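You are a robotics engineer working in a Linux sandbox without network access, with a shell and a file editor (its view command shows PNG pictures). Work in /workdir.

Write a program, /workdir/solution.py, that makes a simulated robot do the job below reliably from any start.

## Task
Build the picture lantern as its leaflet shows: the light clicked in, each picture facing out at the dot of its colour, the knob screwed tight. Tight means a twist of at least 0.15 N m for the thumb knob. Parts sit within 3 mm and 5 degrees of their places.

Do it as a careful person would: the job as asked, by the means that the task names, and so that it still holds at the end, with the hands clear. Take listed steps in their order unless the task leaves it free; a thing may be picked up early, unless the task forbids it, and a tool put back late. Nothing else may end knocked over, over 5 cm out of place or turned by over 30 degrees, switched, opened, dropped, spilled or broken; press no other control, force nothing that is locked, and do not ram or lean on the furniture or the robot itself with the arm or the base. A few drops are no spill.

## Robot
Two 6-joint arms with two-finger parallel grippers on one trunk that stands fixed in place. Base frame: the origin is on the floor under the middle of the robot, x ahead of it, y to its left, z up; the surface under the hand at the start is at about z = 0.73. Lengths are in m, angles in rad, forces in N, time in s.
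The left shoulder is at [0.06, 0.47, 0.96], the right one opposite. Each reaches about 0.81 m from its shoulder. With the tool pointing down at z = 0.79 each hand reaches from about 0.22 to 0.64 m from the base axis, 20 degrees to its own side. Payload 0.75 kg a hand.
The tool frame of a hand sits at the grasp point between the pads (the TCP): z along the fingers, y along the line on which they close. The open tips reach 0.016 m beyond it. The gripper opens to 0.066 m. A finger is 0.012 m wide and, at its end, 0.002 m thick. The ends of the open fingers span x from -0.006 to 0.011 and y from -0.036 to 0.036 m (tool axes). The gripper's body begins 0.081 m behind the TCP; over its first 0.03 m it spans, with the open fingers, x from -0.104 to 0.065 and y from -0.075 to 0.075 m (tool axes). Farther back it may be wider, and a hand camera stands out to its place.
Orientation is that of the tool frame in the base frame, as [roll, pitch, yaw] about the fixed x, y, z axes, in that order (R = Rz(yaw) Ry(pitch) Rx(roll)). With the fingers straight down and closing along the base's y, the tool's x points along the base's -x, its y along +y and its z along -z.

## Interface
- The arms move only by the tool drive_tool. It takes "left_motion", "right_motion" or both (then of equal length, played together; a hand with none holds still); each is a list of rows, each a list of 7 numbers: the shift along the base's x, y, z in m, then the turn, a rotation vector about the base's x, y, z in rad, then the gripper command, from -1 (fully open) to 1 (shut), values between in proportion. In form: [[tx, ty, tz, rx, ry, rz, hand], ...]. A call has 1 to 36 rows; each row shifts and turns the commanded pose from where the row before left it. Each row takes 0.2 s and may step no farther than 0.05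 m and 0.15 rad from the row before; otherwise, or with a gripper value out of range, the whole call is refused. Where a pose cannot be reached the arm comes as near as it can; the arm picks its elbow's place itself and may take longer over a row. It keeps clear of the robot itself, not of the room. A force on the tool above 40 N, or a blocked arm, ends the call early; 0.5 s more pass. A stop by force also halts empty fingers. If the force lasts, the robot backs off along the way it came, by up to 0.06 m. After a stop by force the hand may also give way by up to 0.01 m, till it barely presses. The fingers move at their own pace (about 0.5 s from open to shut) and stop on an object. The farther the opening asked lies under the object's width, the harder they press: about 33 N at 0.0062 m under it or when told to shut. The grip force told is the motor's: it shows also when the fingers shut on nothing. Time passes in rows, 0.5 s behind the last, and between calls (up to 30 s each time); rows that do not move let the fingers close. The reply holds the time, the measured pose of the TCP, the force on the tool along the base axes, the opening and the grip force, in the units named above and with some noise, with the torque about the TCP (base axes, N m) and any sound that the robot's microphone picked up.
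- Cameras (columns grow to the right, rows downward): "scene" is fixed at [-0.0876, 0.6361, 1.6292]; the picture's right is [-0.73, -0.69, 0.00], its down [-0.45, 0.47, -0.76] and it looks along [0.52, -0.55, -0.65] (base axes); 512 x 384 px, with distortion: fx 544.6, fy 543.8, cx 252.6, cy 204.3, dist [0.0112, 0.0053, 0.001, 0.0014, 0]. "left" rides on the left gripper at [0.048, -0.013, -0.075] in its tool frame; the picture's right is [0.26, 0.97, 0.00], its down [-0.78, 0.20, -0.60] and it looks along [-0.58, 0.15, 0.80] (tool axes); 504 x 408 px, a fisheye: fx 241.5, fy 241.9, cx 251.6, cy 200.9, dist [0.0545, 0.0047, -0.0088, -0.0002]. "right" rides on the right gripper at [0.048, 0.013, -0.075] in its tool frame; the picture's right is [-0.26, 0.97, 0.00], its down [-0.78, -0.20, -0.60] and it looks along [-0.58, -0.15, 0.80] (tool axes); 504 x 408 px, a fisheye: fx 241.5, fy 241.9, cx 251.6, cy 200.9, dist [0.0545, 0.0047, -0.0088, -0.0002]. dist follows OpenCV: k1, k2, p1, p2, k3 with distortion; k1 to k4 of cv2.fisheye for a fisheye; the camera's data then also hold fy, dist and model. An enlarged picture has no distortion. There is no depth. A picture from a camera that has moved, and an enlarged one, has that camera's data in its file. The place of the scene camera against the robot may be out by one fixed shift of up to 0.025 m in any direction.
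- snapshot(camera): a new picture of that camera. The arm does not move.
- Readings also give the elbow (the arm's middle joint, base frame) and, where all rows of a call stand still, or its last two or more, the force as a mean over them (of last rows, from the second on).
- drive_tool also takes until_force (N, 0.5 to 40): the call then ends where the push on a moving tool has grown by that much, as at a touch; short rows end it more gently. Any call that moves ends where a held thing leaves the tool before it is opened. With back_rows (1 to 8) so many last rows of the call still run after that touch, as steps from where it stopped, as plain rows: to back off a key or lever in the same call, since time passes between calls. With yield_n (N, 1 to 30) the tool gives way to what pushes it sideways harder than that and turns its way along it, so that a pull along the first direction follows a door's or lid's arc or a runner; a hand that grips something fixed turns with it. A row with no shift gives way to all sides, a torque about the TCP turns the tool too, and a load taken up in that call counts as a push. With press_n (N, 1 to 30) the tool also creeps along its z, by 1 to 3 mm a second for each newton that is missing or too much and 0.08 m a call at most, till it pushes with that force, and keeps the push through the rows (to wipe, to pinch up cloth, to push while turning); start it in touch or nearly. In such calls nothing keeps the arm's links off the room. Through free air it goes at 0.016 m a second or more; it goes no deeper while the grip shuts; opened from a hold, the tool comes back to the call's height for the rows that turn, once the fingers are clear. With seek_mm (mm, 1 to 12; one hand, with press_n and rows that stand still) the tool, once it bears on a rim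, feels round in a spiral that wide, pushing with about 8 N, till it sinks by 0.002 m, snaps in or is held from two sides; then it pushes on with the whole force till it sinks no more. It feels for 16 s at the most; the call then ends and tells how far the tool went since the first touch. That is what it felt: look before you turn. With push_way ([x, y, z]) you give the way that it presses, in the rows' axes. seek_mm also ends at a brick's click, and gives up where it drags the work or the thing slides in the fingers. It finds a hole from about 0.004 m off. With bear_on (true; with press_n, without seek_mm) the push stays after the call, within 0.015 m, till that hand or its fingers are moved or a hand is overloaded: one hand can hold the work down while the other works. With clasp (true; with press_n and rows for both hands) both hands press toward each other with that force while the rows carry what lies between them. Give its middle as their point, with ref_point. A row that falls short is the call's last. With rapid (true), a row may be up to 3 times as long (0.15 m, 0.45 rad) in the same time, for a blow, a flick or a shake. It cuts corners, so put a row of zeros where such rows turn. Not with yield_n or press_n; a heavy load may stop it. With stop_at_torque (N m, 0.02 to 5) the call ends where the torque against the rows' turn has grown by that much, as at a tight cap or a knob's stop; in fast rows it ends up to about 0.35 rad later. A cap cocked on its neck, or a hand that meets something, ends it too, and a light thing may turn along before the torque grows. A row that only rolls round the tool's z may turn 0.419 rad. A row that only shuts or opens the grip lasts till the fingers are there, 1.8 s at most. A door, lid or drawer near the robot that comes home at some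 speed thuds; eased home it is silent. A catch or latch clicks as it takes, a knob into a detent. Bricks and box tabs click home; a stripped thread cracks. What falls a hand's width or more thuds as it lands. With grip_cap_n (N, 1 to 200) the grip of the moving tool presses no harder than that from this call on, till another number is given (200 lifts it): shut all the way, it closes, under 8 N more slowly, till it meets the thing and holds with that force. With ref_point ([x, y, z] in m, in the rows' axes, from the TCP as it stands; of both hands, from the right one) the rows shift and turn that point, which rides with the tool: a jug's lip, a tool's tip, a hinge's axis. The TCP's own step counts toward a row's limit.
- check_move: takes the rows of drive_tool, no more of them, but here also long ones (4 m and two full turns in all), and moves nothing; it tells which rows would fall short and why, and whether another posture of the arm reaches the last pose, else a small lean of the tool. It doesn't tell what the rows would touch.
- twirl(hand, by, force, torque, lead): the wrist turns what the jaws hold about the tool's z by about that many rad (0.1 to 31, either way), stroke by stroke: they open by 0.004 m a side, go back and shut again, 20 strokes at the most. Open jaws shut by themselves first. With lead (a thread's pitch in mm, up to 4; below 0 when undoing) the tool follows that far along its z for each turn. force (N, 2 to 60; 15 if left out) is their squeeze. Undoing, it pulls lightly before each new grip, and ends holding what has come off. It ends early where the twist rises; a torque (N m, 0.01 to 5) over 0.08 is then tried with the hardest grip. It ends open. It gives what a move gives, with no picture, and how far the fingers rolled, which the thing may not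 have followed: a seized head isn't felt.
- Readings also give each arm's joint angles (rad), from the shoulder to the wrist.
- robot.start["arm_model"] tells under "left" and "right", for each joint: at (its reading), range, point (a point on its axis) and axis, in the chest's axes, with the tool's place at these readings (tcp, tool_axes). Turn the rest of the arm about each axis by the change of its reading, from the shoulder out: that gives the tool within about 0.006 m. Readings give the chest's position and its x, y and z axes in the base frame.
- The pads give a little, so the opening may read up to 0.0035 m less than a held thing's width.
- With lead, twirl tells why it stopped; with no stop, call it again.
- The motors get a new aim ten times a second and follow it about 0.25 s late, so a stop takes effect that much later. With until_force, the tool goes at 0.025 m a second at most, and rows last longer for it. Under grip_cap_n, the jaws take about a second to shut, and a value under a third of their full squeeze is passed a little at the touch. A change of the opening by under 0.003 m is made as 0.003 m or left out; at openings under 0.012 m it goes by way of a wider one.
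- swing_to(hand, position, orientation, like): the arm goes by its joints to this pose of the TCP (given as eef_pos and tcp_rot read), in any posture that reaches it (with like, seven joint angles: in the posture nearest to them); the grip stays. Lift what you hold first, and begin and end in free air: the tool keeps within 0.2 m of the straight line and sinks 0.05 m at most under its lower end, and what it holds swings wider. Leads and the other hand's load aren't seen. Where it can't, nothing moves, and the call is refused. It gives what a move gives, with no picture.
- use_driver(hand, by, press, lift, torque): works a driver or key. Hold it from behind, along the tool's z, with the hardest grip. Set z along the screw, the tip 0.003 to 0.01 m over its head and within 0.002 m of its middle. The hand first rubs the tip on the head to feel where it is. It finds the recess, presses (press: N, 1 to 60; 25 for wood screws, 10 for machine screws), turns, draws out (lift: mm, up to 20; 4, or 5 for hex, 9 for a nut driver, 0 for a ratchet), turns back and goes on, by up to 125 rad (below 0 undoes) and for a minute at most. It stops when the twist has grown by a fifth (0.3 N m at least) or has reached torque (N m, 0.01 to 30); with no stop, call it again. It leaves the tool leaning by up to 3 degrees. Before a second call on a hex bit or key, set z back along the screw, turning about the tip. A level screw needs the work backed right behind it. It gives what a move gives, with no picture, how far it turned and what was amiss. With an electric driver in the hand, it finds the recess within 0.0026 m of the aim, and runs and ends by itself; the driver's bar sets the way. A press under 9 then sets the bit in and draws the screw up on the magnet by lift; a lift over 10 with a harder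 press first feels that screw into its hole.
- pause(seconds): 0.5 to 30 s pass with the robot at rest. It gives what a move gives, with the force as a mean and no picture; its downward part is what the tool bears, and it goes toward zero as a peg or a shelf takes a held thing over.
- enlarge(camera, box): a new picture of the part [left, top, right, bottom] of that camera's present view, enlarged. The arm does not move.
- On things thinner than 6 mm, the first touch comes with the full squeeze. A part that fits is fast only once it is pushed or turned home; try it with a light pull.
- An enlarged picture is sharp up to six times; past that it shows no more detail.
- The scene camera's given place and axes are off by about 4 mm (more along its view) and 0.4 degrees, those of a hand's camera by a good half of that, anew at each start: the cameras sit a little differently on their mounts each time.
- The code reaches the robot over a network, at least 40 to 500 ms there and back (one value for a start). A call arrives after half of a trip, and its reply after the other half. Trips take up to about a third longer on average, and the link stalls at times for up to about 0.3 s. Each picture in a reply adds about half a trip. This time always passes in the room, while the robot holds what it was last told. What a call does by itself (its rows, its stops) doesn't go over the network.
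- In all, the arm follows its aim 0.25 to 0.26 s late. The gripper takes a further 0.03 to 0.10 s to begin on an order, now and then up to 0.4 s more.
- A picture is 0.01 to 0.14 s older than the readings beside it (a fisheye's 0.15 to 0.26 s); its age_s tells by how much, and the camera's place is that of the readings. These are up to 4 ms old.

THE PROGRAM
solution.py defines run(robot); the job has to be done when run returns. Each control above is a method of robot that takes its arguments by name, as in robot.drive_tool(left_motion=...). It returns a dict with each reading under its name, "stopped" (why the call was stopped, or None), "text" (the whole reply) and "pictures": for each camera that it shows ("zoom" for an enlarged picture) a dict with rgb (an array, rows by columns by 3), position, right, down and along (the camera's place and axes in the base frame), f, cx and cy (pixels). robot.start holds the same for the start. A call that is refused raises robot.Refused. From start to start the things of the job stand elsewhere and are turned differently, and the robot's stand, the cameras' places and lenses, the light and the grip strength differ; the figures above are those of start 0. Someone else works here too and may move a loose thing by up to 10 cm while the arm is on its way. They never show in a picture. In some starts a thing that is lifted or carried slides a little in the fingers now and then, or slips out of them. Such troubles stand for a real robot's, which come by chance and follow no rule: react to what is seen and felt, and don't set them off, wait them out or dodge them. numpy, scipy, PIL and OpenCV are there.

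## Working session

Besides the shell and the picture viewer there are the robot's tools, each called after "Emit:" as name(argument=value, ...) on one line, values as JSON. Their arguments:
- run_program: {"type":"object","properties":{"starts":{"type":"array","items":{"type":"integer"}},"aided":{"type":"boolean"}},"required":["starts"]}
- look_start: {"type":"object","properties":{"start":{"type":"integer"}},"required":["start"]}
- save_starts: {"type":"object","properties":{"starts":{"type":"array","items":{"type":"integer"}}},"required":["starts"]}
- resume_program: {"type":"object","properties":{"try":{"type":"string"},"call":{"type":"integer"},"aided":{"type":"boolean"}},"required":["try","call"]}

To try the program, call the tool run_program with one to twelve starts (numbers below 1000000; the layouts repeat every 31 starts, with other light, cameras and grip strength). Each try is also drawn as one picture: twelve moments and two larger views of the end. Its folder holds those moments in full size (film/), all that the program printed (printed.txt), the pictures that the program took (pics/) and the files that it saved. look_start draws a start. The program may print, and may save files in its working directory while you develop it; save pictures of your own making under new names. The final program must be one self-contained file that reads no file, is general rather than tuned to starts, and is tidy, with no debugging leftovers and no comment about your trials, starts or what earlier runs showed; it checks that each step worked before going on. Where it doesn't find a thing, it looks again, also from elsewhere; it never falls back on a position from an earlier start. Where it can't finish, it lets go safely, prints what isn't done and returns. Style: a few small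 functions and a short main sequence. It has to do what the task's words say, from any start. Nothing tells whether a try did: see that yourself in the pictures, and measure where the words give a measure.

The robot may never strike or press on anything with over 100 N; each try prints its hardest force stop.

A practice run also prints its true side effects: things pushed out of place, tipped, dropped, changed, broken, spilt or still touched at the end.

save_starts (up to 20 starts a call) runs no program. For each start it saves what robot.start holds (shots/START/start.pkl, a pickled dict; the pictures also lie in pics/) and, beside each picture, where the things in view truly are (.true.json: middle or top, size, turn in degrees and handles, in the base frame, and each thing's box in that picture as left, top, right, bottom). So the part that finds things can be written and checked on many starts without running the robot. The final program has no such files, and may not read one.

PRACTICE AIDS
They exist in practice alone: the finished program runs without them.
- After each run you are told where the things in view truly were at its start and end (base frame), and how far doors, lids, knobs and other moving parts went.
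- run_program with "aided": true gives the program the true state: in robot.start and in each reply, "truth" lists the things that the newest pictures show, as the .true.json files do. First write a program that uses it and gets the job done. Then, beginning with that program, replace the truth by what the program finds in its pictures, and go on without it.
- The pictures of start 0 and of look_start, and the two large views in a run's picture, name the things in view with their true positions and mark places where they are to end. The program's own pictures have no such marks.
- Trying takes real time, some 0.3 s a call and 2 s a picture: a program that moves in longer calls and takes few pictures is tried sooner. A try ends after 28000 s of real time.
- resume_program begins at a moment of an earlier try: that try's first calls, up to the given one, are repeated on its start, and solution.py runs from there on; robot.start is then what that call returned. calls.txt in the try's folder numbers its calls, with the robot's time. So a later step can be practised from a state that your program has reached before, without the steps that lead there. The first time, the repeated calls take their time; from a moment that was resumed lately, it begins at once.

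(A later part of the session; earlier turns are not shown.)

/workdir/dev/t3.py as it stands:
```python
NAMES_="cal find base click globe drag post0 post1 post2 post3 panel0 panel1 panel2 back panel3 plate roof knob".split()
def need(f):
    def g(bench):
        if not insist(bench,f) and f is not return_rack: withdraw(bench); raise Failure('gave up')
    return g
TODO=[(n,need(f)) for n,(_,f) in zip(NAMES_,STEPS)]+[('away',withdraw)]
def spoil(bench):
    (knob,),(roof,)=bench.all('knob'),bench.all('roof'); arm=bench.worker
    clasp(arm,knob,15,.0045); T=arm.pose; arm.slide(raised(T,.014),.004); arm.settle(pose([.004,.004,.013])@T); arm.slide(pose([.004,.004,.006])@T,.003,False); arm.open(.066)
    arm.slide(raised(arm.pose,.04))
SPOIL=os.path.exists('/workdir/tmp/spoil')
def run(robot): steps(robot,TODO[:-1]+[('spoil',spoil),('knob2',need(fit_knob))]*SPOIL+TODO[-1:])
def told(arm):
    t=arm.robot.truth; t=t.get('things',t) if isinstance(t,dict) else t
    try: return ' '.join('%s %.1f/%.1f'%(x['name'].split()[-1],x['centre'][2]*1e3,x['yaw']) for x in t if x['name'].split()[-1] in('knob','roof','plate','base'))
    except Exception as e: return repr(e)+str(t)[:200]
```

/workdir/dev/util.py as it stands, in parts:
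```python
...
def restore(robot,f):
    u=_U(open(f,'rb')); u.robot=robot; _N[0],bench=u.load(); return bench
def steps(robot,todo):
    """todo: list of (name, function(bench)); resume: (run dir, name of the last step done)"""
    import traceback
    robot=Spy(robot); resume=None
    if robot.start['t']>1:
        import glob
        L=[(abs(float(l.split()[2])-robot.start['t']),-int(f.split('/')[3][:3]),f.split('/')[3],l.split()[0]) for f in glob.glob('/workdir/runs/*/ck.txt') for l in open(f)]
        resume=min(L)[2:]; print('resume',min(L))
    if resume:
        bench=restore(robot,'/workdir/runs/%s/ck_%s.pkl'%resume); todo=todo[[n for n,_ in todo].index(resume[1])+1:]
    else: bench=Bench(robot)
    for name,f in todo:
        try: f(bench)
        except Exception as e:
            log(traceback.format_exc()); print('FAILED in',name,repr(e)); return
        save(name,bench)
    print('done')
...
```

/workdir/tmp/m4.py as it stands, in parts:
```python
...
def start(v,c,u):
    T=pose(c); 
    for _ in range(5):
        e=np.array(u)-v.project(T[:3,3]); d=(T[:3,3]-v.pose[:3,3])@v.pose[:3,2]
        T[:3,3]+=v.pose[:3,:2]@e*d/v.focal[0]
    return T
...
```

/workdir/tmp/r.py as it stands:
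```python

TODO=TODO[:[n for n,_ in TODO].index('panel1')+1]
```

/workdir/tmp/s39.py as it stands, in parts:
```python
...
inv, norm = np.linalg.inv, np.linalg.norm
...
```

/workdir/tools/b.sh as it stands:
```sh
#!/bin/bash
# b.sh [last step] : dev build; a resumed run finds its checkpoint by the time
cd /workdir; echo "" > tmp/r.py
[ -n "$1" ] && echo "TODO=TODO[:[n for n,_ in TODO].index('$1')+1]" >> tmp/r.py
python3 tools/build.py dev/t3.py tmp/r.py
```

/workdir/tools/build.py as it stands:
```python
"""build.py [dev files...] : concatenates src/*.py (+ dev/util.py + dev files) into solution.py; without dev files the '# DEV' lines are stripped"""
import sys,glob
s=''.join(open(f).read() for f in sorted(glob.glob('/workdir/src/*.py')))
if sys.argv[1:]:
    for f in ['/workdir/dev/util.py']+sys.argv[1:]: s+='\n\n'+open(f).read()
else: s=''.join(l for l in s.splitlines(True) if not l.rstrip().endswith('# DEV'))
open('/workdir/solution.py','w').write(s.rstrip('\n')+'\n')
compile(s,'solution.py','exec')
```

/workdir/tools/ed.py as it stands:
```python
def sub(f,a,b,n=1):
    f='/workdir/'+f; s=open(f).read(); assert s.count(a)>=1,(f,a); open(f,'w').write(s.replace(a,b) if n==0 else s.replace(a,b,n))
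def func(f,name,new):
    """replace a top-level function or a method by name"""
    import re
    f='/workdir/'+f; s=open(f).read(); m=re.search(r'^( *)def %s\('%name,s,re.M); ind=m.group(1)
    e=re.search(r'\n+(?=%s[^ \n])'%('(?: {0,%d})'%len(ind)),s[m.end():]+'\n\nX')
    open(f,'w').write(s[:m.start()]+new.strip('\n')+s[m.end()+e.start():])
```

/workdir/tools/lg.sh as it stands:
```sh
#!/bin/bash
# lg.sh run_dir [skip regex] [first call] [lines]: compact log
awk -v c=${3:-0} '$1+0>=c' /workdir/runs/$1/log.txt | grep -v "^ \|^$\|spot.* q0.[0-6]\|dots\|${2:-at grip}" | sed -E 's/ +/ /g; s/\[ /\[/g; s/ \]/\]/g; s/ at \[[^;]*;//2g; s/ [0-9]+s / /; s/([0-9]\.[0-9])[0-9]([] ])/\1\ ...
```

```bash
cd /workdir; python3 - <<'E'
import sys; sys.path.insert(0,'tools')
from ed import *
sub('dev/util.py',"""        resume=min(L)[2:]; print('resume',min(L))""","""        far=lambda r:round(sum(norm(a.read[:3,3]-robot.start[a.name+'_eef_pos']) for a in restore(robot,'/workdir/runs/%s/ck_%s.pkl'%r[2:]).arms),2)
        best=min([l for l in L if l[0]<min(L)[0]+3],key=lambda l:(far(l),l)); resume=best[2:]; print('resume',best)""")
E
bash tools/b.sh panel1; rm -f runs/046_start44/ck.txt
```

```text
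(no output)
```

Emit:
resume_program(try="045_start44", call=480)

```text
start 44: the program ran to its end; ended at 965 s after 148 calls; force stops 0; side effects: none; picture: runs/047_start44/film.png
truly, at the start (base frame, m): lantern base middle [0.59, 0.046, 0.743], turned 92.0 degrees; corner post middle [0.49, 0.375, 0.79], turned -90.0 degrees; corner post middle [0.49, 0.315, 0.79], turned -90.0 degrees; corner post middle [0.49, 0.255, 0.79], turned -90.0 degrees; corner post middle [0.49, 0.195, 0.79], turned -90.0 degrees; blue picture panel middle [0.633, 0.345, 0.779], turned -90.0 degrees; orange picture panel middle [0.56, 0.345, 0.779], turned -90.0 degrees; green picture panel middle [0.56, 0.225, 0.779], turned -90.0 degrees; purple picture panel middle [0.633, 0.225, 0.779], turned -90.0 degrees; light globe middle [0.292, -0.222, 0.749], turned 85.0 degrees; ceiling plate middle [0.591, -0.175, 0.772], turned -89.0 degrees; lantern roof middle [0.652, -0.402, 0.762], turned 67.0 degrees; light module middle [0.484, -0.342, 0.752], turned -179.0 degrees; thumb knob middle [0.433, -0.056, 0.739], turned 135.0 degrees; lantern roof board middle [0.553, -0.251, 0.738], turned -89.0 degrees; lantern wall board middle [0.56, 0.285, 0.738], turned -90.0 degrees
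truly, at the end (base frame, m): lantern base middle [0.296, 0.029, 0.743], turned 93.0 degrees; corner post middle [0.345, -0.015, 0.799], turned -177.0 degrees; corner post middle [0.253, -0.02, 0.799], turned -176.0 degrees; corner post middle [0.248, 0.072, 0.799], turned -177.0 degrees; corner post middle [0.34, 0.077, 0.799], turned -177.0 degrees; blue picture panel middle [0.597, 0.375, 0.779], turned -96.0 degrees; orange picture panel middle [0.525, 0.382, 0.779], turned -96.0 degrees; green picture panel middle [0.25, 0.026, 0.8], turned -87.0 degrees; purple picture panel middle [0.299, -0.017, 0.8], turned 4.0 degrees; light globe middle [0.295, 0.029, 0.792], turned -74.0 degrees; ceiling plate middle [0.591, -0.175, 0.772], turned -89.0 degrees; lantern roof middle [0.651, -0.403, 0.762], turned 67.0 degrees; light module middle [0.296, 0.029, 0.761], turned -138.0 degrees; thumb knob middle [0.363, -0.343, 0.739], turned 8.0 degrees; lantern roof board middle [0.552, -0.251, 0.738], turned -89.0 degrees; lantern wall board middle [0.518, 0.323, 0.738], turned -96.0 degrees
resume (0.5, -45, '045_start44', 'post3')
done
```

```bash
cd /workdir; bash tools/lg.sh 047_start44 'enter\|obs\|refit\|at grip' 480 60 | cut -c1-120
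```

```text
487 inspect [484, 487] base q0.9 at [293.8 33.3 729.3] tilt 0.1 yaw 3.2;
487 plan panel left 0.446 tilt 0.446
499 shut 1.8 32.4 [-0.9 0.0 -1.0 3.8 3.6 -1.7]
513 align [1.6 -3.4 -1.4 -0.5 -3.1 -15.0] change [0.3 0.0 0.1 -0.3 -0.5 -2.5]
529 grooves [-0.2 -0.7 83.6 0.2 -0.4 76.2]
536 grooves [1.2 -0.4 51.2 0.7 -0.4 51.9]
548 seated? [-0.5 -0.1 1.3 3.7 3.2 -4.9]
548 splay 3.532
553 released [0.0 -0.3 -0.3 -3.2 -0.2 -5.8]
553 splay 0.169
553 CHECKPOINT panel0 553
561 inspect [558, 561] base q0.9 at [293.9 33.4 729.4] tilt 0.2 yaw 3.1;
561 plan panel left 0.446 tilt 0.446
571 shut 1.8 33.2 [0.1 -0.6 -0.2 -8.4 -4.3 -0.6]
585 align [0.1 0.3 0.8 0.5 0.0 3.3] change [-0.0 0.1 0.4 1.6 0.1 0.2]
603 grooves [-0.5 -3.2 84.4 -0.5 -2.8 76.7]
609 grooves [0.1 1.8 51.6 0.1 1.8 52.9]
623 seated? [0.0 0.1 2.5 10.0 5.9 1.1]
623 grooves [0.0 0.1 2.9 0.1 0.1 2.1]
623 splay -0.203
628 released [-0.5 -0.3 0.3 5.7 8.8 -0.2]
628 splay -0.072
628 CHECKPOINT panel1 628
```

```bash
cd /workdir; bash tools/b.sh
```

```text
(no output)
```

Emit:
run_program(starts=[35,37,38,40,41,43,45,47,62,63,64,75])

```text
start 35: the program ran to its end; ended at 984 s after 661 calls; force stops 0; side effects: none; picture: runs/048_start35/film.png
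truly, at the start (base frame, m): lantern base middle [0.52, 0.032, 0.743], turned 4.0 degrees; corner post middle [0.484, 0.367, 0.79], turned -88.0 degrees; corner post middle [0.486, 0.307, 0.79], turned -88.0 degrees; corner post middle [0.489, 0.247, 0.79], turned -88.0 degrees; corner post middle [0.491, 0.187, 0.79], turned -88.0 degrees; blue picture panel middle [0.628, 0.342, 0.779], turned -88.0 degrees; orange picture panel middle [0.555, 0.34, 0.779], turned -88.0 degrees; green picture panel middle [0.56, 0.22, 0.779], turned -88.0 degrees; purple picture panel middle [0.632, 0.223, 0.779], turned -88.0 degrees; light globe middle [0.32, -0.051, 0.75], turned 73.0 degrees; ceiling plate middle [0.594, -0.161, 0.772], turned -89.0 degrees; lantern roof middle [0.646, -0.368, 0.764], turned -104.0 degrees; light module middle [0.449, -0.414, 0.747], turned 171.0 degrees; thumb knob middle [0.494, -0.181, 0.756], turned -123.0 degrees; lantern roof board middle [0.556, -0.237, 0.738], turned -89.0 degrees
truly, at the end (base frame, m): lantern base middle [0.287, 0.034, 0.743], turned 5.0 degrees; corner post middle [0.337, -0.008, 0.799], turned -175.0 degrees; corner post middle [0.245, -0.016, 0.799], turned -175.0 degrees; corner post middle [0.237, 0.076, 0.799], turned -175.0 degrees; corner post middle [0.329, 0.084, 0.799], turned -175.0 degrees; blue picture panel middle [0.591, 0.382, 0.779], turned -94.0 degrees; orange picture panel middle [0.518, 0.387, 0.779], turned -94.0 degrees; green picture panel middle [0.564, 0.287, 0.748], turned -82.0 degrees; purple picture panel middle [0.241, 0.029, 0.8], turned -85.0 degrees; light globe middle [0.286, 0.034, 0.791], turned -112.0 degrees; ceiling plate middle [0.594, -0.161, 0.772], turned -89.0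 degrees; lantern roof middle [0.646, -0.368, 0.764], turned -104.0 degrees; light module middle [0.287, 0.034, 0.761], turned -142.0 degrees; thumb knob middle [0.494, -0.181, 0.756], turned -123.0 degrees; lantern wall board middle [0.514, 0.328, 0.738], turned -94.0 degrees; lantern roof board middle [0.556, -0.237, 0.738], turned -89.0 degrees
trouble: stopped in row 7 (left hand): the held thing left the tool; the commanded pose is now the measured one
trouble: can't make out how the panel lies
trouble: can't make out how the panel lies
trouble: can't make out how the panel lies
trouble: can't make out how the panel lies
FAILED in panel1 Failure('gave up')

start 37: the program ran to its end; ended at 2048 s after 1310 calls; force stops 0; side effects: none; picture: runs/048_start37/film.png
truly, at the start (base frame, m): lantern base middle [0.49, 0.024, 0.743], turned -64.0 degrees; corner post middle [0.49, 0.375, 0.79], turned -90.0 degrees; corner post middle [0.49, 0.315, 0.79], turned -90.0 degrees; corner post middle [0.49, 0.255, 0.79], turned -90.0 degrees; corner post middle [0.49, 0.195, 0.79], turned -90.0 degrees; blue picture panel middle [0.633, 0.345, 0.779], turned -90.0 degrees; orange picture panel middle [0.56, 0.345, 0.779], turned -90.0 degrees; light globe middle [0.423, -0.257, 0.751], turned -148.0 degrees; ceiling plate middle [0.618, -0.174, 0.772], turned -107.0 degrees; lantern roof middle [0.643, -0.406, 0.761], turned -97.0 degrees; light module middle [0.49, -0.335, 0.752], turned 180.0 degrees; thumb knob middle [0.429, -0.172, 0.739], turned 7.0 degrees; lantern roof board middle [0.56, -0.245, 0.738], turned -90.0 degrees
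truly, at the end (base frame, m): lantern base middle [0.294, 0.033, 0.743], turned -62.0 degrees; corner post middle [0.356, 0.014, 0.799], turned -152.0 degrees; corner post middle [0.275, -0.03, 0.799], turned -152.0 degrees; corner post middle [0.232, 0.051, 0.799], turned -151.0 degrees; corner post middle [0.313, 0.095, 0.799], turned -152.0 degrees; blue picture panel middle [0.254, 0.011, 0.8], turned -62.0 degrees; orange picture panel middle [0.316, -0.008, 0.8], turned 28.0 degrees; green picture panel middle [0.335, 0.054, 0.8], turned 118.0 degrees; purple picture panel middle [0.272, 0.074, 0.8], turned -152.0 degrees; light globe middle [0.294, 0.032, 0.791], turned -120.0 degrees; ceiling plate middle [0.294, 0.032, 0.871], turned -62.0 degrees; lantern roof middle [0.294, 0.032, 0.871], turned -65.0 degrees; light module middle [0.294, 0.032, 0.761], turned -122.0 degrees; thumb knob middle [0.294, 0.032, 0.897], turned 29.0 degrees; lantern wall board middle [0.544, 0.305, 0.738], turned -97.0 degrees; lantern roof board middle [0.56, -0.245, 0.738], turned -90.0 degrees
done

start 38: the program ran to its end; ended at 1867 s after 1188 calls; force stops 0; side effects: none; picture: runs/048_start38/film.png
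truly, at the start (base frame, m): lantern base middle [0.595, 0.115, 0.743], turned -99.0 degrees; corner post middle [0.49, 0.415, 0.79], turned -90.0 degrees; corner post middle [0.49, 0.355, 0.79], turned -90.0 degrees; corner post middle [0.49, 0.295, 0.79], turned -90.0 degrees; blue picture panel middle [0.633, 0.445, 0.779], turned -90.0 degrees; orange picture panel middle [0.56, 0.445, 0.779], turned -90.0 degrees; green picture panel middle [0.56, 0.325, 0.779], turned -90.0 degrees; purple picture panel middle [0.633, 0.325, 0.779], turned -90.0 degrees; light globe middle [0.439, 0.034, 0.751], turned -63.0 degrees; ceiling plate middle [0.6, -0.07, 0.772], turned -90.0 degrees; lantern roof middle [0.625, -0.298, 0.763], turned -153.0 degrees; light module middle [0.49, -0.235, 0.752], turned 180.0 degrees; thumb knob middle [0.432, -0.076, 0.739], turned -167.0 degrees; lantern roof board middle [0.56, -0.145, 0.738], turned -90.0 degrees
truly, at the end (base frame, m): lantern base middle [0.299, 0.026, 0.743], turned -97.0 degrees; corner post middle [0.35, 0.067, 0.799], turned 173.0 degrees; corner post middle [0.339, -0.025, 0.799], turned 83.0 degrees; corner post middle [0.247, -0.014, 0.799], turned 174.0 degrees; corner post middle [0.258, 0.078, 0.799], turned 173.0 degrees; blue picture panel middle [0.253, 0.033, 0.8], turned -97.0 degrees; orange picture panel middle [0.293, -0.019, 0.8], turned -7.0 degrees; green picture panel middle [0.344, 0.022, 0.8], turned 83.0 degrees; purple picture panel middle [0.303, 0.073, 0.8], turned 173.0 degrees; light globe middle [0.298, 0.026, 0.791], turned -120.0 degrees; ceiling plate middle [0.299, 0.027, 0.871], turned -7.0 degrees; lantern roof middle [0.299, 0.027, 0.871], turned -10.0 degrees;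 light module middle [0.298, 0.026, 0.761], turned -137.0 degrees; thumb knob middle [0.299, 0.027, 0.897], turned -95.0 degrees; yellow t-shirt middle [0.434, -0.628, 0.768], its own corners (two of the hem, then the upper outer ends) [[0.418, -0.648, 0.735], [0.427, -0.597, 0.736], [0.398, -0.544, 0.735], [0.485, -0.674, 0.735]], the middle of its top edge [0.43, -0.602, 0.804], 18% lying open; press basket middle [0.43, -0.62, 0.757], turned -90.0 degrees
done

start 40: the program ran to its end; ended at 1830 s after 1183 calls; force stops 0; side effects: none; picture: runs/048_start40/film.png
truly, at the start (base frame, m): lantern base middle [0.567, -0.052, 0.743], turned 91.0 degrees; corner post middle [0.49, 0.275, 0.79], turned -90.0 degrees; corner post middle [0.49, 0.215, 0.79], turned -90.0 degrees; corner post middle [0.49, 0.155, 0.79], turned -90.0 degrees; corner post middle [0.49, 0.095, 0.79], turned -90.0 degrees; blue picture panel middle [0.633, 0.245, 0.779], turned -90.0 degrees; orange picture panel middle [0.56, 0.245, 0.779], turned -90.0 degrees; green picture panel middle [0.56, 0.125, 0.779], turned -90.0 degrees; purple picture panel middle [0.633, 0.125, 0.779], turned -90.0 degrees; light globe middle [0.421, -0.265, 0.751], turned 49.0 degrees; ceiling plate middle [0.617, -0.275, 0.772], turned 145.0 degrees; lantern roof middle [0.653, -0.473, 0.764], turned 9.0 degrees; light module middle [0.494, -0.453, 0.752], turned -178.0 degrees; thumb knob middle [0.448, -0.106, 0.739], turned -26.0 degrees
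truly, at the end (base frame, m): lantern base middle [0.299, 0.02, 0.743], turned 88.0 degrees; corner post middle [0.344, -0.028, 0.799], turned 89.0 degrees; corner post middle [0.252, -0.024, 0.799], turned 179.0 degrees; corner post middle [0.255, 0.068, 0.799], turned 179.0 degrees; corner post middle [0.347, 0.064, 0.799], turned 178.0 degrees; blue picture panel middle [0.345, 0.018, 0.8], turned 87.0 degrees; orange picture panel middle [0.301, 0.066, 0.8], turned 177.0 degrees; green picture panel middle [0.253, 0.022, 0.8], turned -93.0 degrees; purple picture panel middle [0.297, -0.026, 0.8], turned -3.0 degrees; light globe middle [0.299, 0.02, 0.791], turned 81.0 degrees; ceiling plate middle [0.3, 0.02, 0.871], turned 177.0 degrees; lantern roof middle [0.3, 0.02, 0.871], turned 85.0 degrees; light module middle [0.299, 0.02, 0.761], turned -118.0 degrees; thumb knob middle [0.3, 0.02, 0.897], turned -28.0 degrees; lantern roof board middle [0.561, -0.361, 0.738], turned -88.0 degrees; lantern wall board middle [0.556, 0.211, 0.738], turned -100.0 degrees
done

start 41: the program ran to its end; ended at 1796 s after 1225 calls; force stops 0; side effects: none; picture: runs/048_start41/film.png
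truly, at the start (base frame, m): lantern base middle [0.592, 0.096, 0.743], turned -97.0 degrees; corner post middle [0.54, 0.425, 0.79], turned -90.0 degrees; corner post middle [0.54, 0.365, 0.79], turned -90.0 degrees; corner post middle [0.54, 0.305, 0.79], turned -90.0 degrees; corner post middle [0.54, 0.245, 0.79], turned -90.0 degrees; blue picture panel middle [0.682, 0.395, 0.779], turned -90.0 degrees; orange picture panel middle [0.61, 0.395, 0.779], turned -90.0 degrees; green picture panel middle [0.61, 0.275, 0.779], turned -90.0 degrees; purple picture panel middle [0.682, 0.275, 0.779], turned -90.0 degrees; light globe middle [0.553, -0.192, 0.768], turned 101.0 degrees; ceiling plate middle [0.65, -0.12, 0.772], turned -90.0 degrees; lantern roof middle [0.731, -0.309, 0.762], turned 17.0 degrees; light module middle [0.517, -0.362, 0.747], turned -55.0 degrees; thumb knob middle [0.52, -0.129, 0.756], turned -88.0 degrees; lantern wall board middle [0.61, 0.335, 0.738], turned -90.0 degrees; lantern roof board middle [0.61, -0.195, 0.738], turned -90.0 degrees
truly, at the end (base frame, m): lantern base middle [0.295, 0.034, 0.743], turned -98.0 degrees; corner post middle [0.347, 0.073, 0.799], turned 172.0 degrees; corner post middle [0.334, -0.018, 0.799], turned 172.0 degrees; corner post middle [0.243, -0.005, 0.799], turned 172.0 degrees; corner post middle [0.256, 0.086, 0.799], turned 172.0 degrees; blue picture panel middle [0.249, 0.041, 0.8], turned -98.0 degrees; orange picture panel middle [0.288, -0.012, 0.8], turned -8.0 degrees; green picture panel middle [0.341, 0.027, 0.8], turned 82.0 degrees; purple picture panel middle [0.301, 0.08, 0.8], turned 172.0 degrees; light globe middle [0.295, 0.034, 0.791], turned 135.0 degrees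; ceiling plate middle [0.295, 0.034, 0.871], turned -98.0 degrees; lantern roof middle [0.295, 0.034, 0.871], turned -11.0 degrees; light module middle [0.295, 0.034, 0.761], turned -22.0 degrees; thumb knob middle [0.295, 0.034, 0.897], turned 174.0 degrees; lantern wall board middle [0.585, 0.338, 0.738], turned -87.0 degrees; yellow t-shirt middle [0.484, -0.678, 0.768], its own corners (two of the hem, then the upper outer ends) [[0.469, -0.698, 0.735], [0.477, -0.647, 0.736], [0.448, -0.594, 0.735], [0.535, -0.724, 0.735]], the middle of its top edge [0.48, -0.652, 0.804], 18% lying open
done

start 43: the program ran to its end; ended at 2067 s after 1297 calls; force stops 0; side effects: none; picture: runs/048_start43/film.png
truly, at the start (base frame, m): lantern base middle [0.49, -0.031, 0.743], turned -27.0 degrees; corner post middle [0.49, 0.325, 0.79], turned -90.0 degrees; corner post middle [0.49, 0.265, 0.79], turned -90.0 degrees; corner post middle [0.49, 0.205, 0.79], turned -90.0 degrees; corner post middle [0.49, 0.145, 0.79], turned -90.0 degrees; blue picture panel middle [0.633, 0.295, 0.779], turned -90.0 degrees; orange picture panel middle [0.56, 0.295, 0.779], turned -90.0 degrees; green picture panel middle [0.56, 0.175, 0.779], turned -90.0 degrees; purple picture panel middle [0.633, 0.175, 0.779], turned -90.0 degrees; light globe middle [0.417, -0.211, 0.751], turned 2.0 degrees; ceiling plate middle [0.6, -0.22, 0.772], turned -90.0 degrees; lantern roof middle [0.682, -0.378, 0.762], turned 80.0 degrees; light module middle [0.49, -0.385, 0.752], turned 180.0 degrees; thumb knob middle [0.514, -0.243, 0.756], turned -81.0 degrees; lantern roof board middle [0.56, -0.295, 0.738], turned -90.0 degrees
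truly, at the end (base frame, m): lantern base middle [0.281, 0.015, 0.743], turned -27.0 degrees; corner post middle [0.343, 0.035, 0.799], turned -117.0 degrees; corner post middle [0.3, -0.047, 0.799], turned -117.0 degrees; corner post middle [0.218, -0.004, 0.799], turned -117.0 degrees; corner post middle [0.261, 0.078, 0.799], turned -117.0 degrees; blue picture panel middle [0.259, -0.025, 0.8], turned -27.0 degrees; orange picture panel middle [0.322, -0.005, 0.8], turned 63.0 degrees; green picture panel middle [0.301, 0.057, 0.8], turned 153.0 degrees; purple picture panel middle [0.24, 0.037, 0.8], turned -117.0 degrees; light globe middle [0.28, 0.015, 0.791], turned 23.0 degrees; ceiling plate middle [0.281, 0.015, 0.871], turned -27.0 degrees; lantern roof middle [0.281, 0.015, 0.871], turned 150.0 degrees; light module middle [0.28, 0.015, 0.761], turned -133.0 degrees; thumb knob middle [0.281, 0.015, 0.897], turned -51.0 degrees; lantern wall board middle [0.55, 0.258, 0.738], turned -99.0 degrees; lantern roof board middle [0.56, -0.295, 0.738], turned -90.0 degrees
done

start 45: the program ran to its end; ended at 2028 s after 1414 calls; force stops 0; side effects: none; picture: runs/048_start45/film.png
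truly, at the start (base frame, m): lantern base middle [0.598, 0.037, 0.743], turned 159.0 degrees; corner post middle [0.49, 0.375, 0.79], turned -90.0 degrees; corner post middle [0.49, 0.315, 0.79], turned -90.0 degrees; corner post middle [0.49, 0.255, 0.79], turned -90.0 degrees; corner post middle [0.49, 0.195, 0.79], turned -90.0 degrees; blue picture panel middle [0.633, 0.345, 0.779], turned -90.0 degrees; orange picture panel middle [0.56, 0.345, 0.779], turned -90.0 degrees; green picture panel middle [0.56, 0.225, 0.779], turned -90.0 degrees; purple picture panel middle [0.633, 0.225, 0.779], turned -90.0 degrees; light globe middle [0.439, -0.037, 0.751], turned -116.0 degrees; ceiling plate middle [0.626, -0.167, 0.772], turned -6.0 degrees; lantern roof middle [0.638, -0.376, 0.764], turned 8.0 degrees; light module middle [0.511, -0.415, 0.747], turned 82.0 degrees; thumb knob middle [0.41, -0.119, 0.739], turned -89.0 degrees; lantern roof board middle [0.561, -0.233, 0.738], turned -92.0 degrees
truly, at the end (base frame, m): lantern base middle [0.294, 0.029, 0.743], turned 161.0 degrees; corner post middle [0.353, 0.057, 0.799], turned -110.0 degrees; corner post middle [0.322, -0.029, 0.799], turned -109.0 degrees; corner post middle [0.235, 0.001, 0.799], turned 161.0 degrees; corner post middle [0.266, 0.088, 0.799], turned -109.0 degrees; blue picture panel middle [0.31, 0.073, 0.8], turned 160.0 degrees; orange picture panel middle [0.251, 0.045, 0.8], turned -110.0 degrees; green picture panel middle [0.279, -0.014, 0.8], turned -20.0 degrees; purple picture panel middle [0.338, 0.014, 0.8], turned 70.0 degrees; light globe middle [0.294, 0.029, 0.791], turned -53.0 degrees; ceiling plate middle [0.295, 0.028, 0.871], turned 70.0 degrees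; lantern roof middle [0.295, 0.029, 0.871], turned 71.0 degrees; light module middle [0.294, 0.029, 0.761], turned 140.0 degrees; thumb knob middle [0.295, 0.028, 0.897], turned -42.0 degrees; lantern wall board middle [0.543, 0.302, 0.738], turned -99.0 degrees; lantern roof board middle [0.561, -0.233, 0.738], turned -92.0 degrees
trouble: the globe isn't where it was
done

start 47: the program ran to its end; ended at 1840 s after 1423 calls; force stops 0; side effects: lantern knob on the floor; picture: runs/048_start47/film.png
truly, at the start (base frame, m): lantern base middle [0.602, 0.104, 0.743], turned -77.0 degrees; corner post middle [0.49, 0.425, 0.79], turned -90.0 degrees; corner post middle [0.49, 0.365, 0.79], turned -90.0 degrees; corner post middle [0.49, 0.305, 0.79], turned -90.0 degrees; corner post middle [0.49, 0.245, 0.79], turned -90.0 degrees; blue picture panel middle [0.632, 0.395, 0.779], turned -90.0 degrees; orange picture panel middle [0.56, 0.395, 0.779], turned -90.0 degrees; green picture panel middle [0.56, 0.275, 0.779], turned -90.0 degrees; purple picture panel middle [0.632, 0.275, 0.779], turned -90.0 degrees; light globe middle [0.421, -0.024, 0.751], turned 175.0 degrees; ceiling plate middle [0.6, -0.12, 0.772], turned -90.0 degrees; lantern roof middle [0.6, -0.27, 0.764], turned -90.0 degrees; light module middle [0.49, -0.285, 0.752], turned 180.0 degrees; thumb knob middle [0.452, -0.094, 0.756], turned 55.0 degrees; lantern wall board middle [0.56, 0.335, 0.738], turned -90.0 degrees; lantern roof board middle [0.56, -0.195, 0.738], turned -90.0 degrees
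truly, at the end (base frame, m): lantern base middle [0.297, 0.032, 0.743], turned -77.0 degrees; corner post middle [0.353, -0.003, 0.799], turned -167.0 degrees; corner post middle [0.263, -0.024, 0.799], turned -167.0 degrees; corner post middle [0.242, 0.066, 0.799], turned -167.0 degrees; corner post middle [0.332, 0.087, 0.799], turned -167.0 degrees; blue picture panel middle [0.252, 0.022, 0.8], turned -78.0 degrees; orange picture panel middle [0.308, -0.013, 0.8], turned 13.0 degrees; purple picture panel middle [0.287, 0.077, 0.8], turned -167.0 degrees; ceiling plate middle [0.298, 0.032, 0.871], turned 13.0 degrees; lantern roof middle [0.297, 0.032, 0.871], turned 14.0 degrees; lantern wall board middle [0.538, 0.34, 0.738], turned -89.0 degrees; yellow t-shirt middle [0.434, -0.678, 0.768], its own corners (two of the hem, then the upper outer ends) [[0.419, -0.698, 0.735], [0.427, -0.647, 0.736], [0.398, -0.594, 0.735], [0.485, -0.724, 0.735]], the middle of its top edge [0.43, -0.652, 0.804], 18% lying open; press basket middle [0.43, -0.67, 0.757], turned -90.0 degrees; lantern roof board middle [0.56, -0.195, 0.738], turned -90.0 degrees
trouble: the knob isn't on the stud
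trouble: can't find the knob
trouble: can't find the knob
trouble: can't find the knob
trouble: can't find the knob
FAILED in knob Failure('gave up')

start 62: the program ran to its end; ended at 1229 s after 886 calls; force stops 0; side effects: none; picture: runs/048_start62/film.png
truly, at the start (base frame, m): lantern base middle [0.574, -0.013, 0.743], turned 24.0 degrees; corner post middle [0.54, 0.325, 0.79], turned -90.0 degrees; corner post middle [0.54, 0.265, 0.79], turned -90.0 degrees; corner post middle [0.54, 0.205, 0.79], turned -90.0 degrees; corner post middle [0.54, 0.145, 0.79], turned -90.0 degrees; blue picture panel middle [0.682, 0.295, 0.779], turned -90.0 degrees; orange picture panel middle [0.61, 0.295, 0.779], turned -90.0 degrees; green picture panel middle [0.61, 0.175, 0.779], turned -90.0 degrees; purple picture panel middle [0.682, 0.175, 0.779], turned -90.0 degrees; light globe middle [0.467, -0.161, 0.751], turned 161.0 degrees; ceiling plate middle [0.65, -0.22, 0.772], turned -90.0 degrees; lantern roof middle [0.683, -0.416, 0.764], turned 143.0 degrees; light module middle [0.54, -0.385, 0.752], turned 180.0 degrees; thumb knob middle [0.48, -0.259, 0.739], turned -82.0 degrees; lantern roof board middle [0.61, -0.295, 0.738], turned -90.0 degrees
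truly, at the end (base frame, m): lantern base middle [0.294, 0.012, 0.743], turned 24.0 degrees; corner post middle [0.355, -0.012, 0.799], turned -158.0 degrees; corner post middle [0.271, -0.049, 0.799], turned -156.0 degrees; corner post middle [0.234, 0.035, 0.799], turned -156.0 degrees; corner post middle [0.318, 0.073, 0.799], turned -156.0 degrees; blue picture panel middle [0.313, -0.03, 0.8], turned 24.0 degrees; orange picture panel middle [0.601, 0.312, 0.779], turned -99.0 degrees; green picture panel middle [0.276, 0.054, 0.8], turned -156.0 degrees; purple picture panel middle [0.252, -0.006, 0.8], turned -66.0 degrees; light globe middle [0.294, 0.012, 0.791], turned -166.0 degrees; ceiling plate middle [0.65, -0.22, 0.772], turned -90.0 degrees; lantern roof middle [0.683, -0.416, 0.764], turned 143.0 degrees; light module middle [0.294, 0.012, 0.76], turned -107.0 degrees; thumb knob middle [0.48, -0.259, 0.739], turned -82.0 degrees; lantern wall board middle [0.595, 0.253, 0.738], turned -99.0 degrees; lantern roof board middle [0.61, -0.295, 0.738], turned -90.0 degrees
trouble: the light doesn't sit right
trouble: the panel doesn't go in
trouble: can't make out how the panel lies
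trouble: can't make out how the panel lies
trouble: can't make out how the panel lies
trouble: can't make out how the panel lies
trouble: can't make out how the panel lies
FAILED in panel3 Failure('gave up')

start 63: the program ran to its end; ended at 2066 s after 1331 calls; force stops 0; side effects: none; picture: runs/048_start63/film.png
truly, at the start (base frame, m): lantern base middle [0.571, 0.11, 0.743], turned -93.0 degrees; corner post middle [0.49, 0.425, 0.79], turned -90.0 degrees; corner post middle [0.49, 0.365, 0.79], turned -90.0 degrees; corner post middle [0.49, 0.305, 0.79], turned -90.0 degrees; corner post middle [0.49, 0.245, 0.79], turned -90.0 degrees; blue picture panel middle [0.633, 0.395, 0.779], turned -90.0 degrees; orange picture panel middle [0.56, 0.395, 0.779], turned -90.0 degrees; green picture panel middle [0.56, 0.275, 0.779], turned -90.0 degrees; purple picture panel middle [0.633, 0.275, 0.779], turned -90.0 degrees; light globe middle [0.416, -0.163, 0.751], turned 178.0 degrees; ceiling plate middle [0.602, -0.134, 0.772], turned -90.0 degrees; lantern roof middle [0.653, -0.344, 0.764], turned -56.0 degrees; light module middle [0.493, -0.3, 0.752], turned -180.0 degrees; thumb knob middle [0.457, 0.048, 0.739], turned 165.0 degrees; lantern roof board middle [0.562, -0.21, 0.738], turned -90.0 degrees; lantern wall board middle [0.56, 0.335, 0.738], turned -90.0 degrees
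truly, at the end (base frame, m): lantern base middle [0.302, 0.03, 0.743], turned -93.0 degrees; corner post middle [0.346, -0.019, 0.799], turned 177.0 degrees; corner post middle [0.254, -0.013, 0.799], turned 177.0 degrees; corner post middle [0.259, 0.079, 0.799], turned 177.0 degrees; corner post middle [0.351, 0.073, 0.799], turned 177.0 degrees; blue picture panel middle [0.256, 0.033, 0.8], turned -94.0 degrees; orange picture panel middle [0.299, -0.016, 0.8], turned -4.0 degrees; green picture panel middle [0.348, 0.028, 0.8], turned 86.0 degrees; purple picture panel middle [0.306, 0.076, 0.8], turned 176.0 degrees; light globe middle [0.303, 0.031, 0.791], turned -157.0 degrees; ceiling plate middle [0.302, 0.03, 0.871], turned -4.0 degrees; lantern roof middle [0.302, 0.03, 0.871], turned -5.0 degrees; light module middle [0.302, 0.03, 0.76], turned -128.0 degrees; thumb knob middle [0.302, 0.03, 0.897], turned -1.0 degrees; lantern wall board middle [0.538, 0.338, 0.738], turned -89.0 degrees; yellow t-shirt middle [0.434, -0.678, 0.768], its own corners (two of the hem, then the upper outer ends) [[0.418, -0.698, 0.735], [0.427, -0.647, 0.736], [0.398, -0.594, 0.735], [0.485, -0.724, 0.735]], the middle of its top edge [0.43, -0.652, 0.804], 18% lying open
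done

start 64: the program ran to its end; ended at 1970 s after 1210 calls; force stops 0; side effects: none; picture: runs/048_start64/film.png
truly, at the start (base frame, m): lantern base middle [0.504, 0.027, 0.743], turned 151.0 degrees; corner post middle [0.49, 0.375, 0.79], turned -90.0 degrees; corner post middle [0.49, 0.315, 0.79], turned -90.0 degrees; corner post middle [0.49, 0.255, 0.79], turned -90.0 degrees; corner post middle [0.49, 0.195, 0.79], turned -90.0 degrees; blue picture panel middle [0.633, 0.345, 0.779], turned -90.0 degrees; orange picture panel middle [0.56, 0.345, 0.779], turned -90.0 degrees; green picture panel middle [0.56, 0.225, 0.779], turned -90.0 degrees; purple picture panel middle [0.633, 0.225, 0.779], turned -90.0 degrees; light globe middle [0.429, -0.156, 0.751], turned -13.0 degrees; ceiling plate middle [0.6, -0.17, 0.772], turned -90.0 degrees; lantern roof middle [0.678, -0.329, 0.763], turned -54.0 degrees; light module middle [0.489, -0.414, 0.747], turned -72.0 degrees; thumb knob middle [0.432, -0.236, 0.739], turned -173.0 degrees; lantern roof board middle [0.56, -0.245, 0.738], turned -90.0 degrees
truly, at the end (base frame, m): lantern base middle [0.294, 0.031, 0.743], turned 152.0 degrees; corner post middle [0.356, 0.049, 0.799], turned -118.0 degrees; corner post middle [0.313, -0.032, 0.799], turned -118.0 degrees; corner post middle [0.232, 0.012, 0.799], turned -118.0 degrees; corner post middle [0.275, 0.093, 0.799], turned -118.0 degrees; blue picture panel middle [0.316, 0.071, 0.8], turned 151.0 degrees; orange picture panel middle [0.254, 0.053, 0.8], turned -119.0 degrees; green picture panel middle [0.272, -0.01, 0.8], turned -29.0 degrees; purple picture panel middle [0.335, 0.009, 0.8],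 turned 61.0 degrees; light globe middle [0.294, 0.03, 0.791], turned 7.0 degrees; ceiling plate middle [0.294, 0.031, 0.871], turned -29.0 degrees; lantern roof middle [0.294, 0.031, 0.871], turned -31.0 degrees; light module middle [0.294, 0.031, 0.761], turned -24.0 degrees; thumb knob middle [0.294, 0.031, 0.898], turned -99.0 degrees; lantern wall board middle [0.549, 0.303, 0.738], turned -95.0 degrees; lantern roof board middle [0.56, -0.246, 0.738], turned -90.0 degrees
done

start 75: the program ran to its end; ended at 2245 s after 1579 calls; force stops 0; side effects: none; picture: runs/048_start75/film.png
truly, at the start (base frame, m): lantern base middle [0.59, 0.046, 0.743], turned 92.0 degrees; corner post middle [0.49, 0.375, 0.79], turned -90.0 degrees; corner post middle [0.49, 0.315, 0.79], turned -90.0 degrees; corner post middle [0.49, 0.255, 0.79], turned -90.0 degrees; corner post middle [0.49, 0.195, 0.79], turned -90.0 degrees; blue picture panel middle [0.633, 0.345, 0.779], turned -90.0 degrees; orange picture panel middle [0.56, 0.345, 0.779], turned -90.0 degrees; green picture panel middle [0.56, 0.225, 0.779], turned -90.0 degrees; purple picture panel middle [0.633, 0.225, 0.779], turned -90.0 degrees; light globe middle [0.292, -0.222, 0.749], turned 85.0 degrees; ceiling plate middle [0.591, -0.175, 0.772], turned -89.0 degrees; lantern roof middle [0.652, -0.402, 0.762], turned 67.0 degrees; light module middle [0.484, -0.342, 0.752], turned -179.0 degrees; thumb knob middle [0.433, -0.056, 0.739], turned 135.0 degrees; lantern roof board middle [0.553, -0.251, 0.738], turned -89.0 degrees; lantern wall board middle [0.56, 0.285, 0.738], turned -90.0 degrees
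truly, at the end (base frame, m): lantern base middle [0.299, 0.026, 0.743], turned 94.0 degrees; corner post middle [0.348, -0.02, 0.799], turned -176.0 degrees; corner post middle [0.256, -0.026, 0.799], turned -176.0 degrees; corner post middle [0.249, 0.069, 0.799], turned -176.0 degrees; corner post middle [0.341, 0.075, 0.799], turned -175.0 degrees; blue picture panel middle [0.345, 0.029, 0.8], turned 95.0 degrees; orange picture panel middle [0.295, 0.071, 0.8], turned -177.0 degrees; green picture panel middle [0.252, 0.023, 0.8], turned -87.0 degrees; purple picture panel middle [0.302, -0.023, 0.8], turned 3.0 degrees; light globe middle [0.298, 0.025, 0.791], turned -67.0 degrees; ceiling plate middle [0.297, 0.026, 0.872], turned -62.0 degrees; lantern roof middle [0.298, 0.026, 0.871], turned 118.0 degrees; light module middle [0.298, 0.026, 0.761], turned -136.0 degrees; thumb knob middle [0.297, 0.027, 0.898], turned 4.0 degrees; lantern wall board middle [0.546, 0.302, 0.738], turned -96.0 degrees; lantern roof board middle [0.553, -0.25, 0.738], turned -89.0 degrees
trouble: the roof isn't where it was
trouble: lost sight of the roof
trouble: lost sight of the roof
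trouble: lost sight of the roof
trouble: lost sight of the roof
FAILED in knob Failure('gave up')
```

```bash
cd /workdir; cat src/f_bench.py
```

```text
# ---------------------------------------------------------------- the bench: finding things and getting about

def plausible(trial, others):
    """Whether what was fitted lies on the table, not under it, and isn't a thing that is known already."""
    twins = [other for other in others if other.kind == trial.kind and norm(other.middle - trial.middle) < 0.02]
    return not twins and trial.corners[:, 2].min() > TABLE - 0.03


def coloured(view, trial, others):
    """Whether what was fitted has its kind's colour."""
    return trial.kind == "kit" or paint_share(view, trial, others) > (0.3 if trial.kind == "post" else 0.05)


class Bench:
    """The two arms and all things that have been found."""

    def __init__(self, robot):
        self.arms = self.left, self.right = Arm(robot, "left"), Arm(robot, "right")
        self.things, self.panels, self.reserved, self.mismatch = [], {}, [WORKPLACE], np.eye(4)
        self.base = self.rack = self.rack_home = self.dots = self.worker = None
        self.margin = 0.004

    def all(self, kind):
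        return [thing for thing in self.things if thing.kind == kind]

    def partner(self, arm):
        return self.right if arm is self.left else self.left

    def nearer(self, point):
        """The free arm that is nearest to a point."""
        return min(self.arms, key=lambda arm: (arm.held is not None, norm(point - arm.shoulder)))

    def obstacles(self, *but):
        return [thing for thing in self.things if thing not in but] + [STAND, TOP]

    def rested(self, kind, T):
        """The pose, lifted till the thing doesn't reach into the table or the tray, which has a pocket for the light."""
        corners, floor = carry(T, SHAPES[kind].corners), TABLE
        for tray in self.all("tray") if kind not in ("light", "tray") else ():
            floor = TABLE + BOARD * (np.abs(carry(inv(tray.pose), corners)[:, :2]) < SHAPES["tray"].corners[0, :2] - 0.008).all(1)
        return raised(T, max(0, np.max(floor - corners[:, 2])))

    def gaps(self, arm, T, obstacles):
        bodies = [(arm.hand.shape, T)] + ([(arm.held.shape, T @ arm.held.local)] if arm.held else [])
        return np.array([min(thing.gap(*body) for body in bodies) for thing in obstacles])

    def route(self, arm, goal):
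        """Joint angles of the corners of the lowest way to the goal: straight up, across with room to spare, and straight down."""
        obstacles = self.obstacles(arm.held) + [LEAFLET, self.partner(arm).hand]
        near = [np.minimum(0.02, self.gaps(arm, T, obstacles) - 0.004) for T in (arm.pose, goal)]

        def free(corners, need):
            return all((self.gaps(arm, arm.forward(q), obstacles) >= need).all() for q in (*corners, *sweep(corners, 0.025)))

        for room, home, height in itertools.product((0.035, 0.02, np.minimum(*near)), ([], [arm.home]), (0, 0.86, 0.92, 0.98, 1.04, 1.1)):
            first, last = (raised(T, max(0, height - T[2, 3])) for T in (arm.pose, goal))
            corners = [arm.q] + [arm.inverse(T).clip(LOWEST, HIGHEST) for T in (first, *home, last, goal)]
            if free(corners[1:-1], room) and free(corners[:2], near[0]) and free(corners[-2:], near[1]):
                log("route", np.max(room), len(home), height) if np.max(room) < 0.03 else 0  # DEV
                return corners

    def drive(self, arm, goal):
        """Go round everything to the goal; tells whether there was a way."""
        corners = self.gaps(arm, goal, [self.partner(arm).hand])[0] > 0.02 and self.route(arm, goal)
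        if not corners:
            return False
        path = sweep(corners)
        try:
            if len(path) > 9:
                arm.follow(path[:-3])
                path = path[-3:]
            arm.follow(path)
        except OutOfReach:
            return False
        note_travel(arm, goal)  # DEV
        return True

    def travel(self, arm, goal):
        """Go to the goal; while there is no way, the hands go home in turn to make room."""
        for mover in (self.partner(arm), arm, self.partner(arm)):
            if self.drive(arm, goal):
                return
            log("MAKE WAY", mover.name, "for", arm.name) if mover is arm else 0  # DEV
            self.drive(mover, mover.home)
        if not self.drive(arm, goal):
            raise Failure("there is no free way for the " + arm.name + " hand")

    def viewpoints(self, arm, target, distances, headings=(0, 0.5, -0.5, 1, -1), leans=(0.3, 0.1, 0.5, 0.7), rolls=(0,)):
        """Poses from which the hand camera has a clear view of the target."""
        ahead, others = bearing(target - arm.shoulder), self.obstacles(arm.held) + [LEAFLET]
        for distance, heading, lean, roll in itertools.product(distances, headings, leans, rolls):
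            T = arm.facing(target, distance, ahead + heading, lean, roll)
            if arm.ease(T) > 0.08 and self.gaps(arm, T, others).min() > 0.04:
                yield T

    @staticmethod
    def clearest(arm, poses, points, others):
        """The first of the poses from which about the fewest of these points are hidden."""
        def hidden(T):
            return round(6 * np.any([other.hides((T @ arm.mount)[:3, 3], points) for other in (STAND, *others)], 0).mean())

        return sorted(poses, key=hidden)[:1]

    def spot(self, arm, view, kind):
        """The thing of this kind in a wide picture, checked in an enlarged one."""
        for place in spots(view, kind, self.things):
            reach = SHAPES[kind].radius
            close = arm.picture(place + circle(1.2 * reach / MM + 20, 0) * MM)
            guesses = [self.rested(kind, T @ pose(-POST_ROW * MM * X * (kind == "kit"))) for T in attitudes(kind, place)]
            trials = locate([close], Thing(kind), guesses, 0.02 + 0.45 * reach, others=self.things, keep=6, level=kind == "kit")
            for trial in trials:
                note_fit("spot", [close], [trial], self.things, exposure(close, trial, self.things), paint_share(view, trial, self.things), trial is trials[0])  # DEV
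                clear = trial.quality > 0.7 + 0.003 / reach and exposure(close, trial, self.things) > 0.6
                if clear and plausible(trial, self.things) and coloured(view, trial, self.things) and trial.corners[:, 2].min() < 0.78:
                    return trial

    def find(self, kinds, first=()):
        """Look over the table, from more and more places, till one thing of each kind is found."""
        found = {}
        targets = [(x, y, 0.75) for x, y in ((0.57, 0.28), (0.57, 0.03), (0.57, -0.33), (0.38, -0.14), (0.36, 0.2), (0.36, -0.4))]
        for heading, target in itertools.product((0, 0.7, -0.7), np.array([*first, *targets])):
            arm = self.nearer(target)
            towards = heading - 0.6 * bearing(target - arm.shoulder)
            for T in itertools.islice(self.viewpoints(arm, target, (0.33, 0.4), (towards, heading, 0)), 1):
                arm.open(0.066)
                self.travel(arm, T)
                view = arm.picture()
                for kind in kinds:
                    if kind not in found and (thing := self.spot(arm, view, kind)):
                        found[kind] = thing
                        self.things.append(thing)
            if len(found) == len(kinds):
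                return [found[kind] for kind in kinds]
        raise Failure("can't find the " + ", ".join(kind for kind in kinds if kind not in found))

    def views(self, thing):
        """Pictures of a thing from two sides, in which it shows well."""
        arm, middle, views = self.nearer(thing.middle), thing.middle, []
        others = [other for other in self.things if thing not in (other, other.carrier)]
        distances = 0.17 + thing.shape.radius * 1.3 + np.array([0, 0.06, 0.12])
        arm.open(0.066)
        for side, leans in ((1, (0.6, 0.4, 0.2)), (-1, (0.3, 0.5, 0.1, 0.7))):
            poses = self.viewpoints(arm, middle, distances, side * np.array([0.7, 0.4, 1.1, 0.1]), leans)
            for T in self.clearest(arm, itertools.islice(poses, 16), carry(thing.pose, thing.shape.points[::9]), others):
                self.travel(arm, T)
                views.append(arm.picture(middle + circle(thing.shape.radius / MM + 22, 0) * MM))
        return views

    def likeliest(self, thing, views, others):
        """The best fit among all the ways in which a thing may lie, if there is any. The views are set to agree with it."""
        guesses = [self.rested(thing.kind, T) for T in (thing.pose, *attitudes(thing.kind, thing.middle))]
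        told, fits = [view.pose for view in views], []
        for _, group in itertools.groupby(guesses, lambda T: tilt(T).round(2)):
            for trial in locate(views[:1], thing, list(group), 0.025, (0.02, 0.2), others):
                triangulate(views, trial, others)
                sunk = (self.rested(thing.kind, trial.pose) - trial.pose)[2, 3]
                fits.append((merit(views, trial, others) * (1 - 25 * max(0, sunk - 0.003)), trial, [view.pose for view in views]))
                for view, T in zip(views, told):
                    view.pose = T
        _, best, poses = max(fits, key=lambda found: found[0], default=(0, None, told))
        self.fits = [(round(m, 2), round(tilt(t.pose) / DEG), round(t.quality, 2)) for m, t, _ in sorted(fits, key=lambda f: -f[0])]  # DEV
        for view, T in zip(views, poses):
            view.pose = T
        return best

    def inspect(self, thing):
        """Learn a thing's place and attitude; look for it if it is gone. Returns the pictures."""
        others = [other for other in self.things if other is not thing]
        for _ in range(3):
            views = self.views(thing)
            if best := views and self.likeliest(thing, views, others):
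                note_fit("inspect", views, [best], others)  # DEV
                clear = best.quality > (0.55 if thing.kind == "kit" else 0.67) and plausible(best, others)
                if clear and (thing.kind != "post" or any(coloured(view, best, others) for view in views)):
                    thing.pose = self.rested(thing.kind, likest(thing.kind, best.pose, thing.pose))
                    return views
            if thing.kind not in PAINTS:
                break
            self.things.remove(thing)
            try:
                found, = self.find([thing.kind], [thing.middle * [1, 1, 0] + 0.75 * Z])
                thing.carrier, thing.pose = None, likest(thing.kind, found.pose, thing.pose)
                self.things.remove(found)
            finally:
                self.things.append(thing)
        raise Failure("can't make out how the " + thing.kind + " lies")


def fit_mount(arm):
    """Find where the camera truly sits on the hand, from the pads at two openings."""
    shifts = []
    for opening in (0.04, 0.066):
        arm.open(opening)
        pads = pad_shape(arm.width)
        view = arm.picture(carry(arm.pose, pads.corners * [1, 1, 0.6]))
        tool, view.blockers = view.pose @ inv(arm.mount), []
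        trials = [Thing("pads", tool @ pose(np.array(shift) * 0.002), shape=pads) for shift in itertools.product((1, -1), repeat=3)]
        for trial in trials:
            fit([view], [trial], {trial: (0.004, 0.002)}, (24, 12, 6, 3))
        best = max(trials, key=lambda trial: trial.quality)
        shifts.append((inv(best.pose) @ tool)[:3, 3] * (best.quality > 0.5))
        note_fit("pads", [view], [best], (), shifts[-1] * 1e3)  # DEV
    arm.mount = pose(np.mean(shifts, 0)) @ arm.mount


def spread_out(arm, poses, count):
    """Those of the poses that differ most in their joint angles, in an order for a short trip."""
    angles, chosen = arm.inverse(np.array(poses)) * [1, 1.5, 1.5, 1, 1, 0.6], [0]
    while len(chosen) < min(count, len(poses)):
        chosen.append(norm(angles[:, None] - angles[chosen], axis=2).min(1).argmax())
    return [poses[i] for i in sorted(chosen, key=lambda i: angles[i, 5])]


def calibrate(bench, base):
    """Learn the errors of both arms' joints from views of the base."""
    sights = []
    for arm in bench.arms:
        poses = list(bench.viewpoints(arm, base.middle, (0.28, 0.38), leans=(0.45, 0.2, 0.75), rolls=(0, 1.3, -1.3)))
        for T in spread_out(arm, poses, 7):
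            bench.travel(arm, T)
            view = arm.picture(base.middle + circle(130, 0) * MM)
            guesses = [base.pose @ turned(angle * Z) for angle in (0, 0.07, -0.07, 0.14, -0.14)]
            sights += [(view, inv(view.pose) @ trial.pose) for trial in locate([view], base, guesses, 0.045)[:1] if trial.quality > 0.75]

    def misfit(x):
        place = nudged(level, x[20:])
        bench.left.errors, bench.right.errors = x[:10], x[10:20]
        misses = [between(place, view.arm.register(view).pose @ seen) / np.repeat([0.001, 0.004], 2 * [3]) for view, seen in sights]
        return np.r_[np.concatenate(misses), x / np.r_[np.tile(np.repeat([0.012, 0.04, 0.02], (3, 3, 4)), 2), 1, 1, 5e-4, 1e-3, 1e-3, 1]]

    level = resting("base", base.middle, 0, 0, bearing(base.pose[:3, 0]))
    solution = least_squares(misfit, np.zeros(26), x_scale=0.01, loss="soft_l1").x
    misses = misfit(solution)[:-26].reshape(-1, 6)
    log("calibration", len(sights), solution * 1e3, misses.std(0))  # DEV
    base.pose = nudged(level, solution[20:])
    for arm in bench.arms:
        arm.renew()
    return all(sum(view.arm is arm and np.abs(miss).max() < 3 for (view, _), miss in zip(sights, misses)) > 4 for arm in bench.arms)
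```

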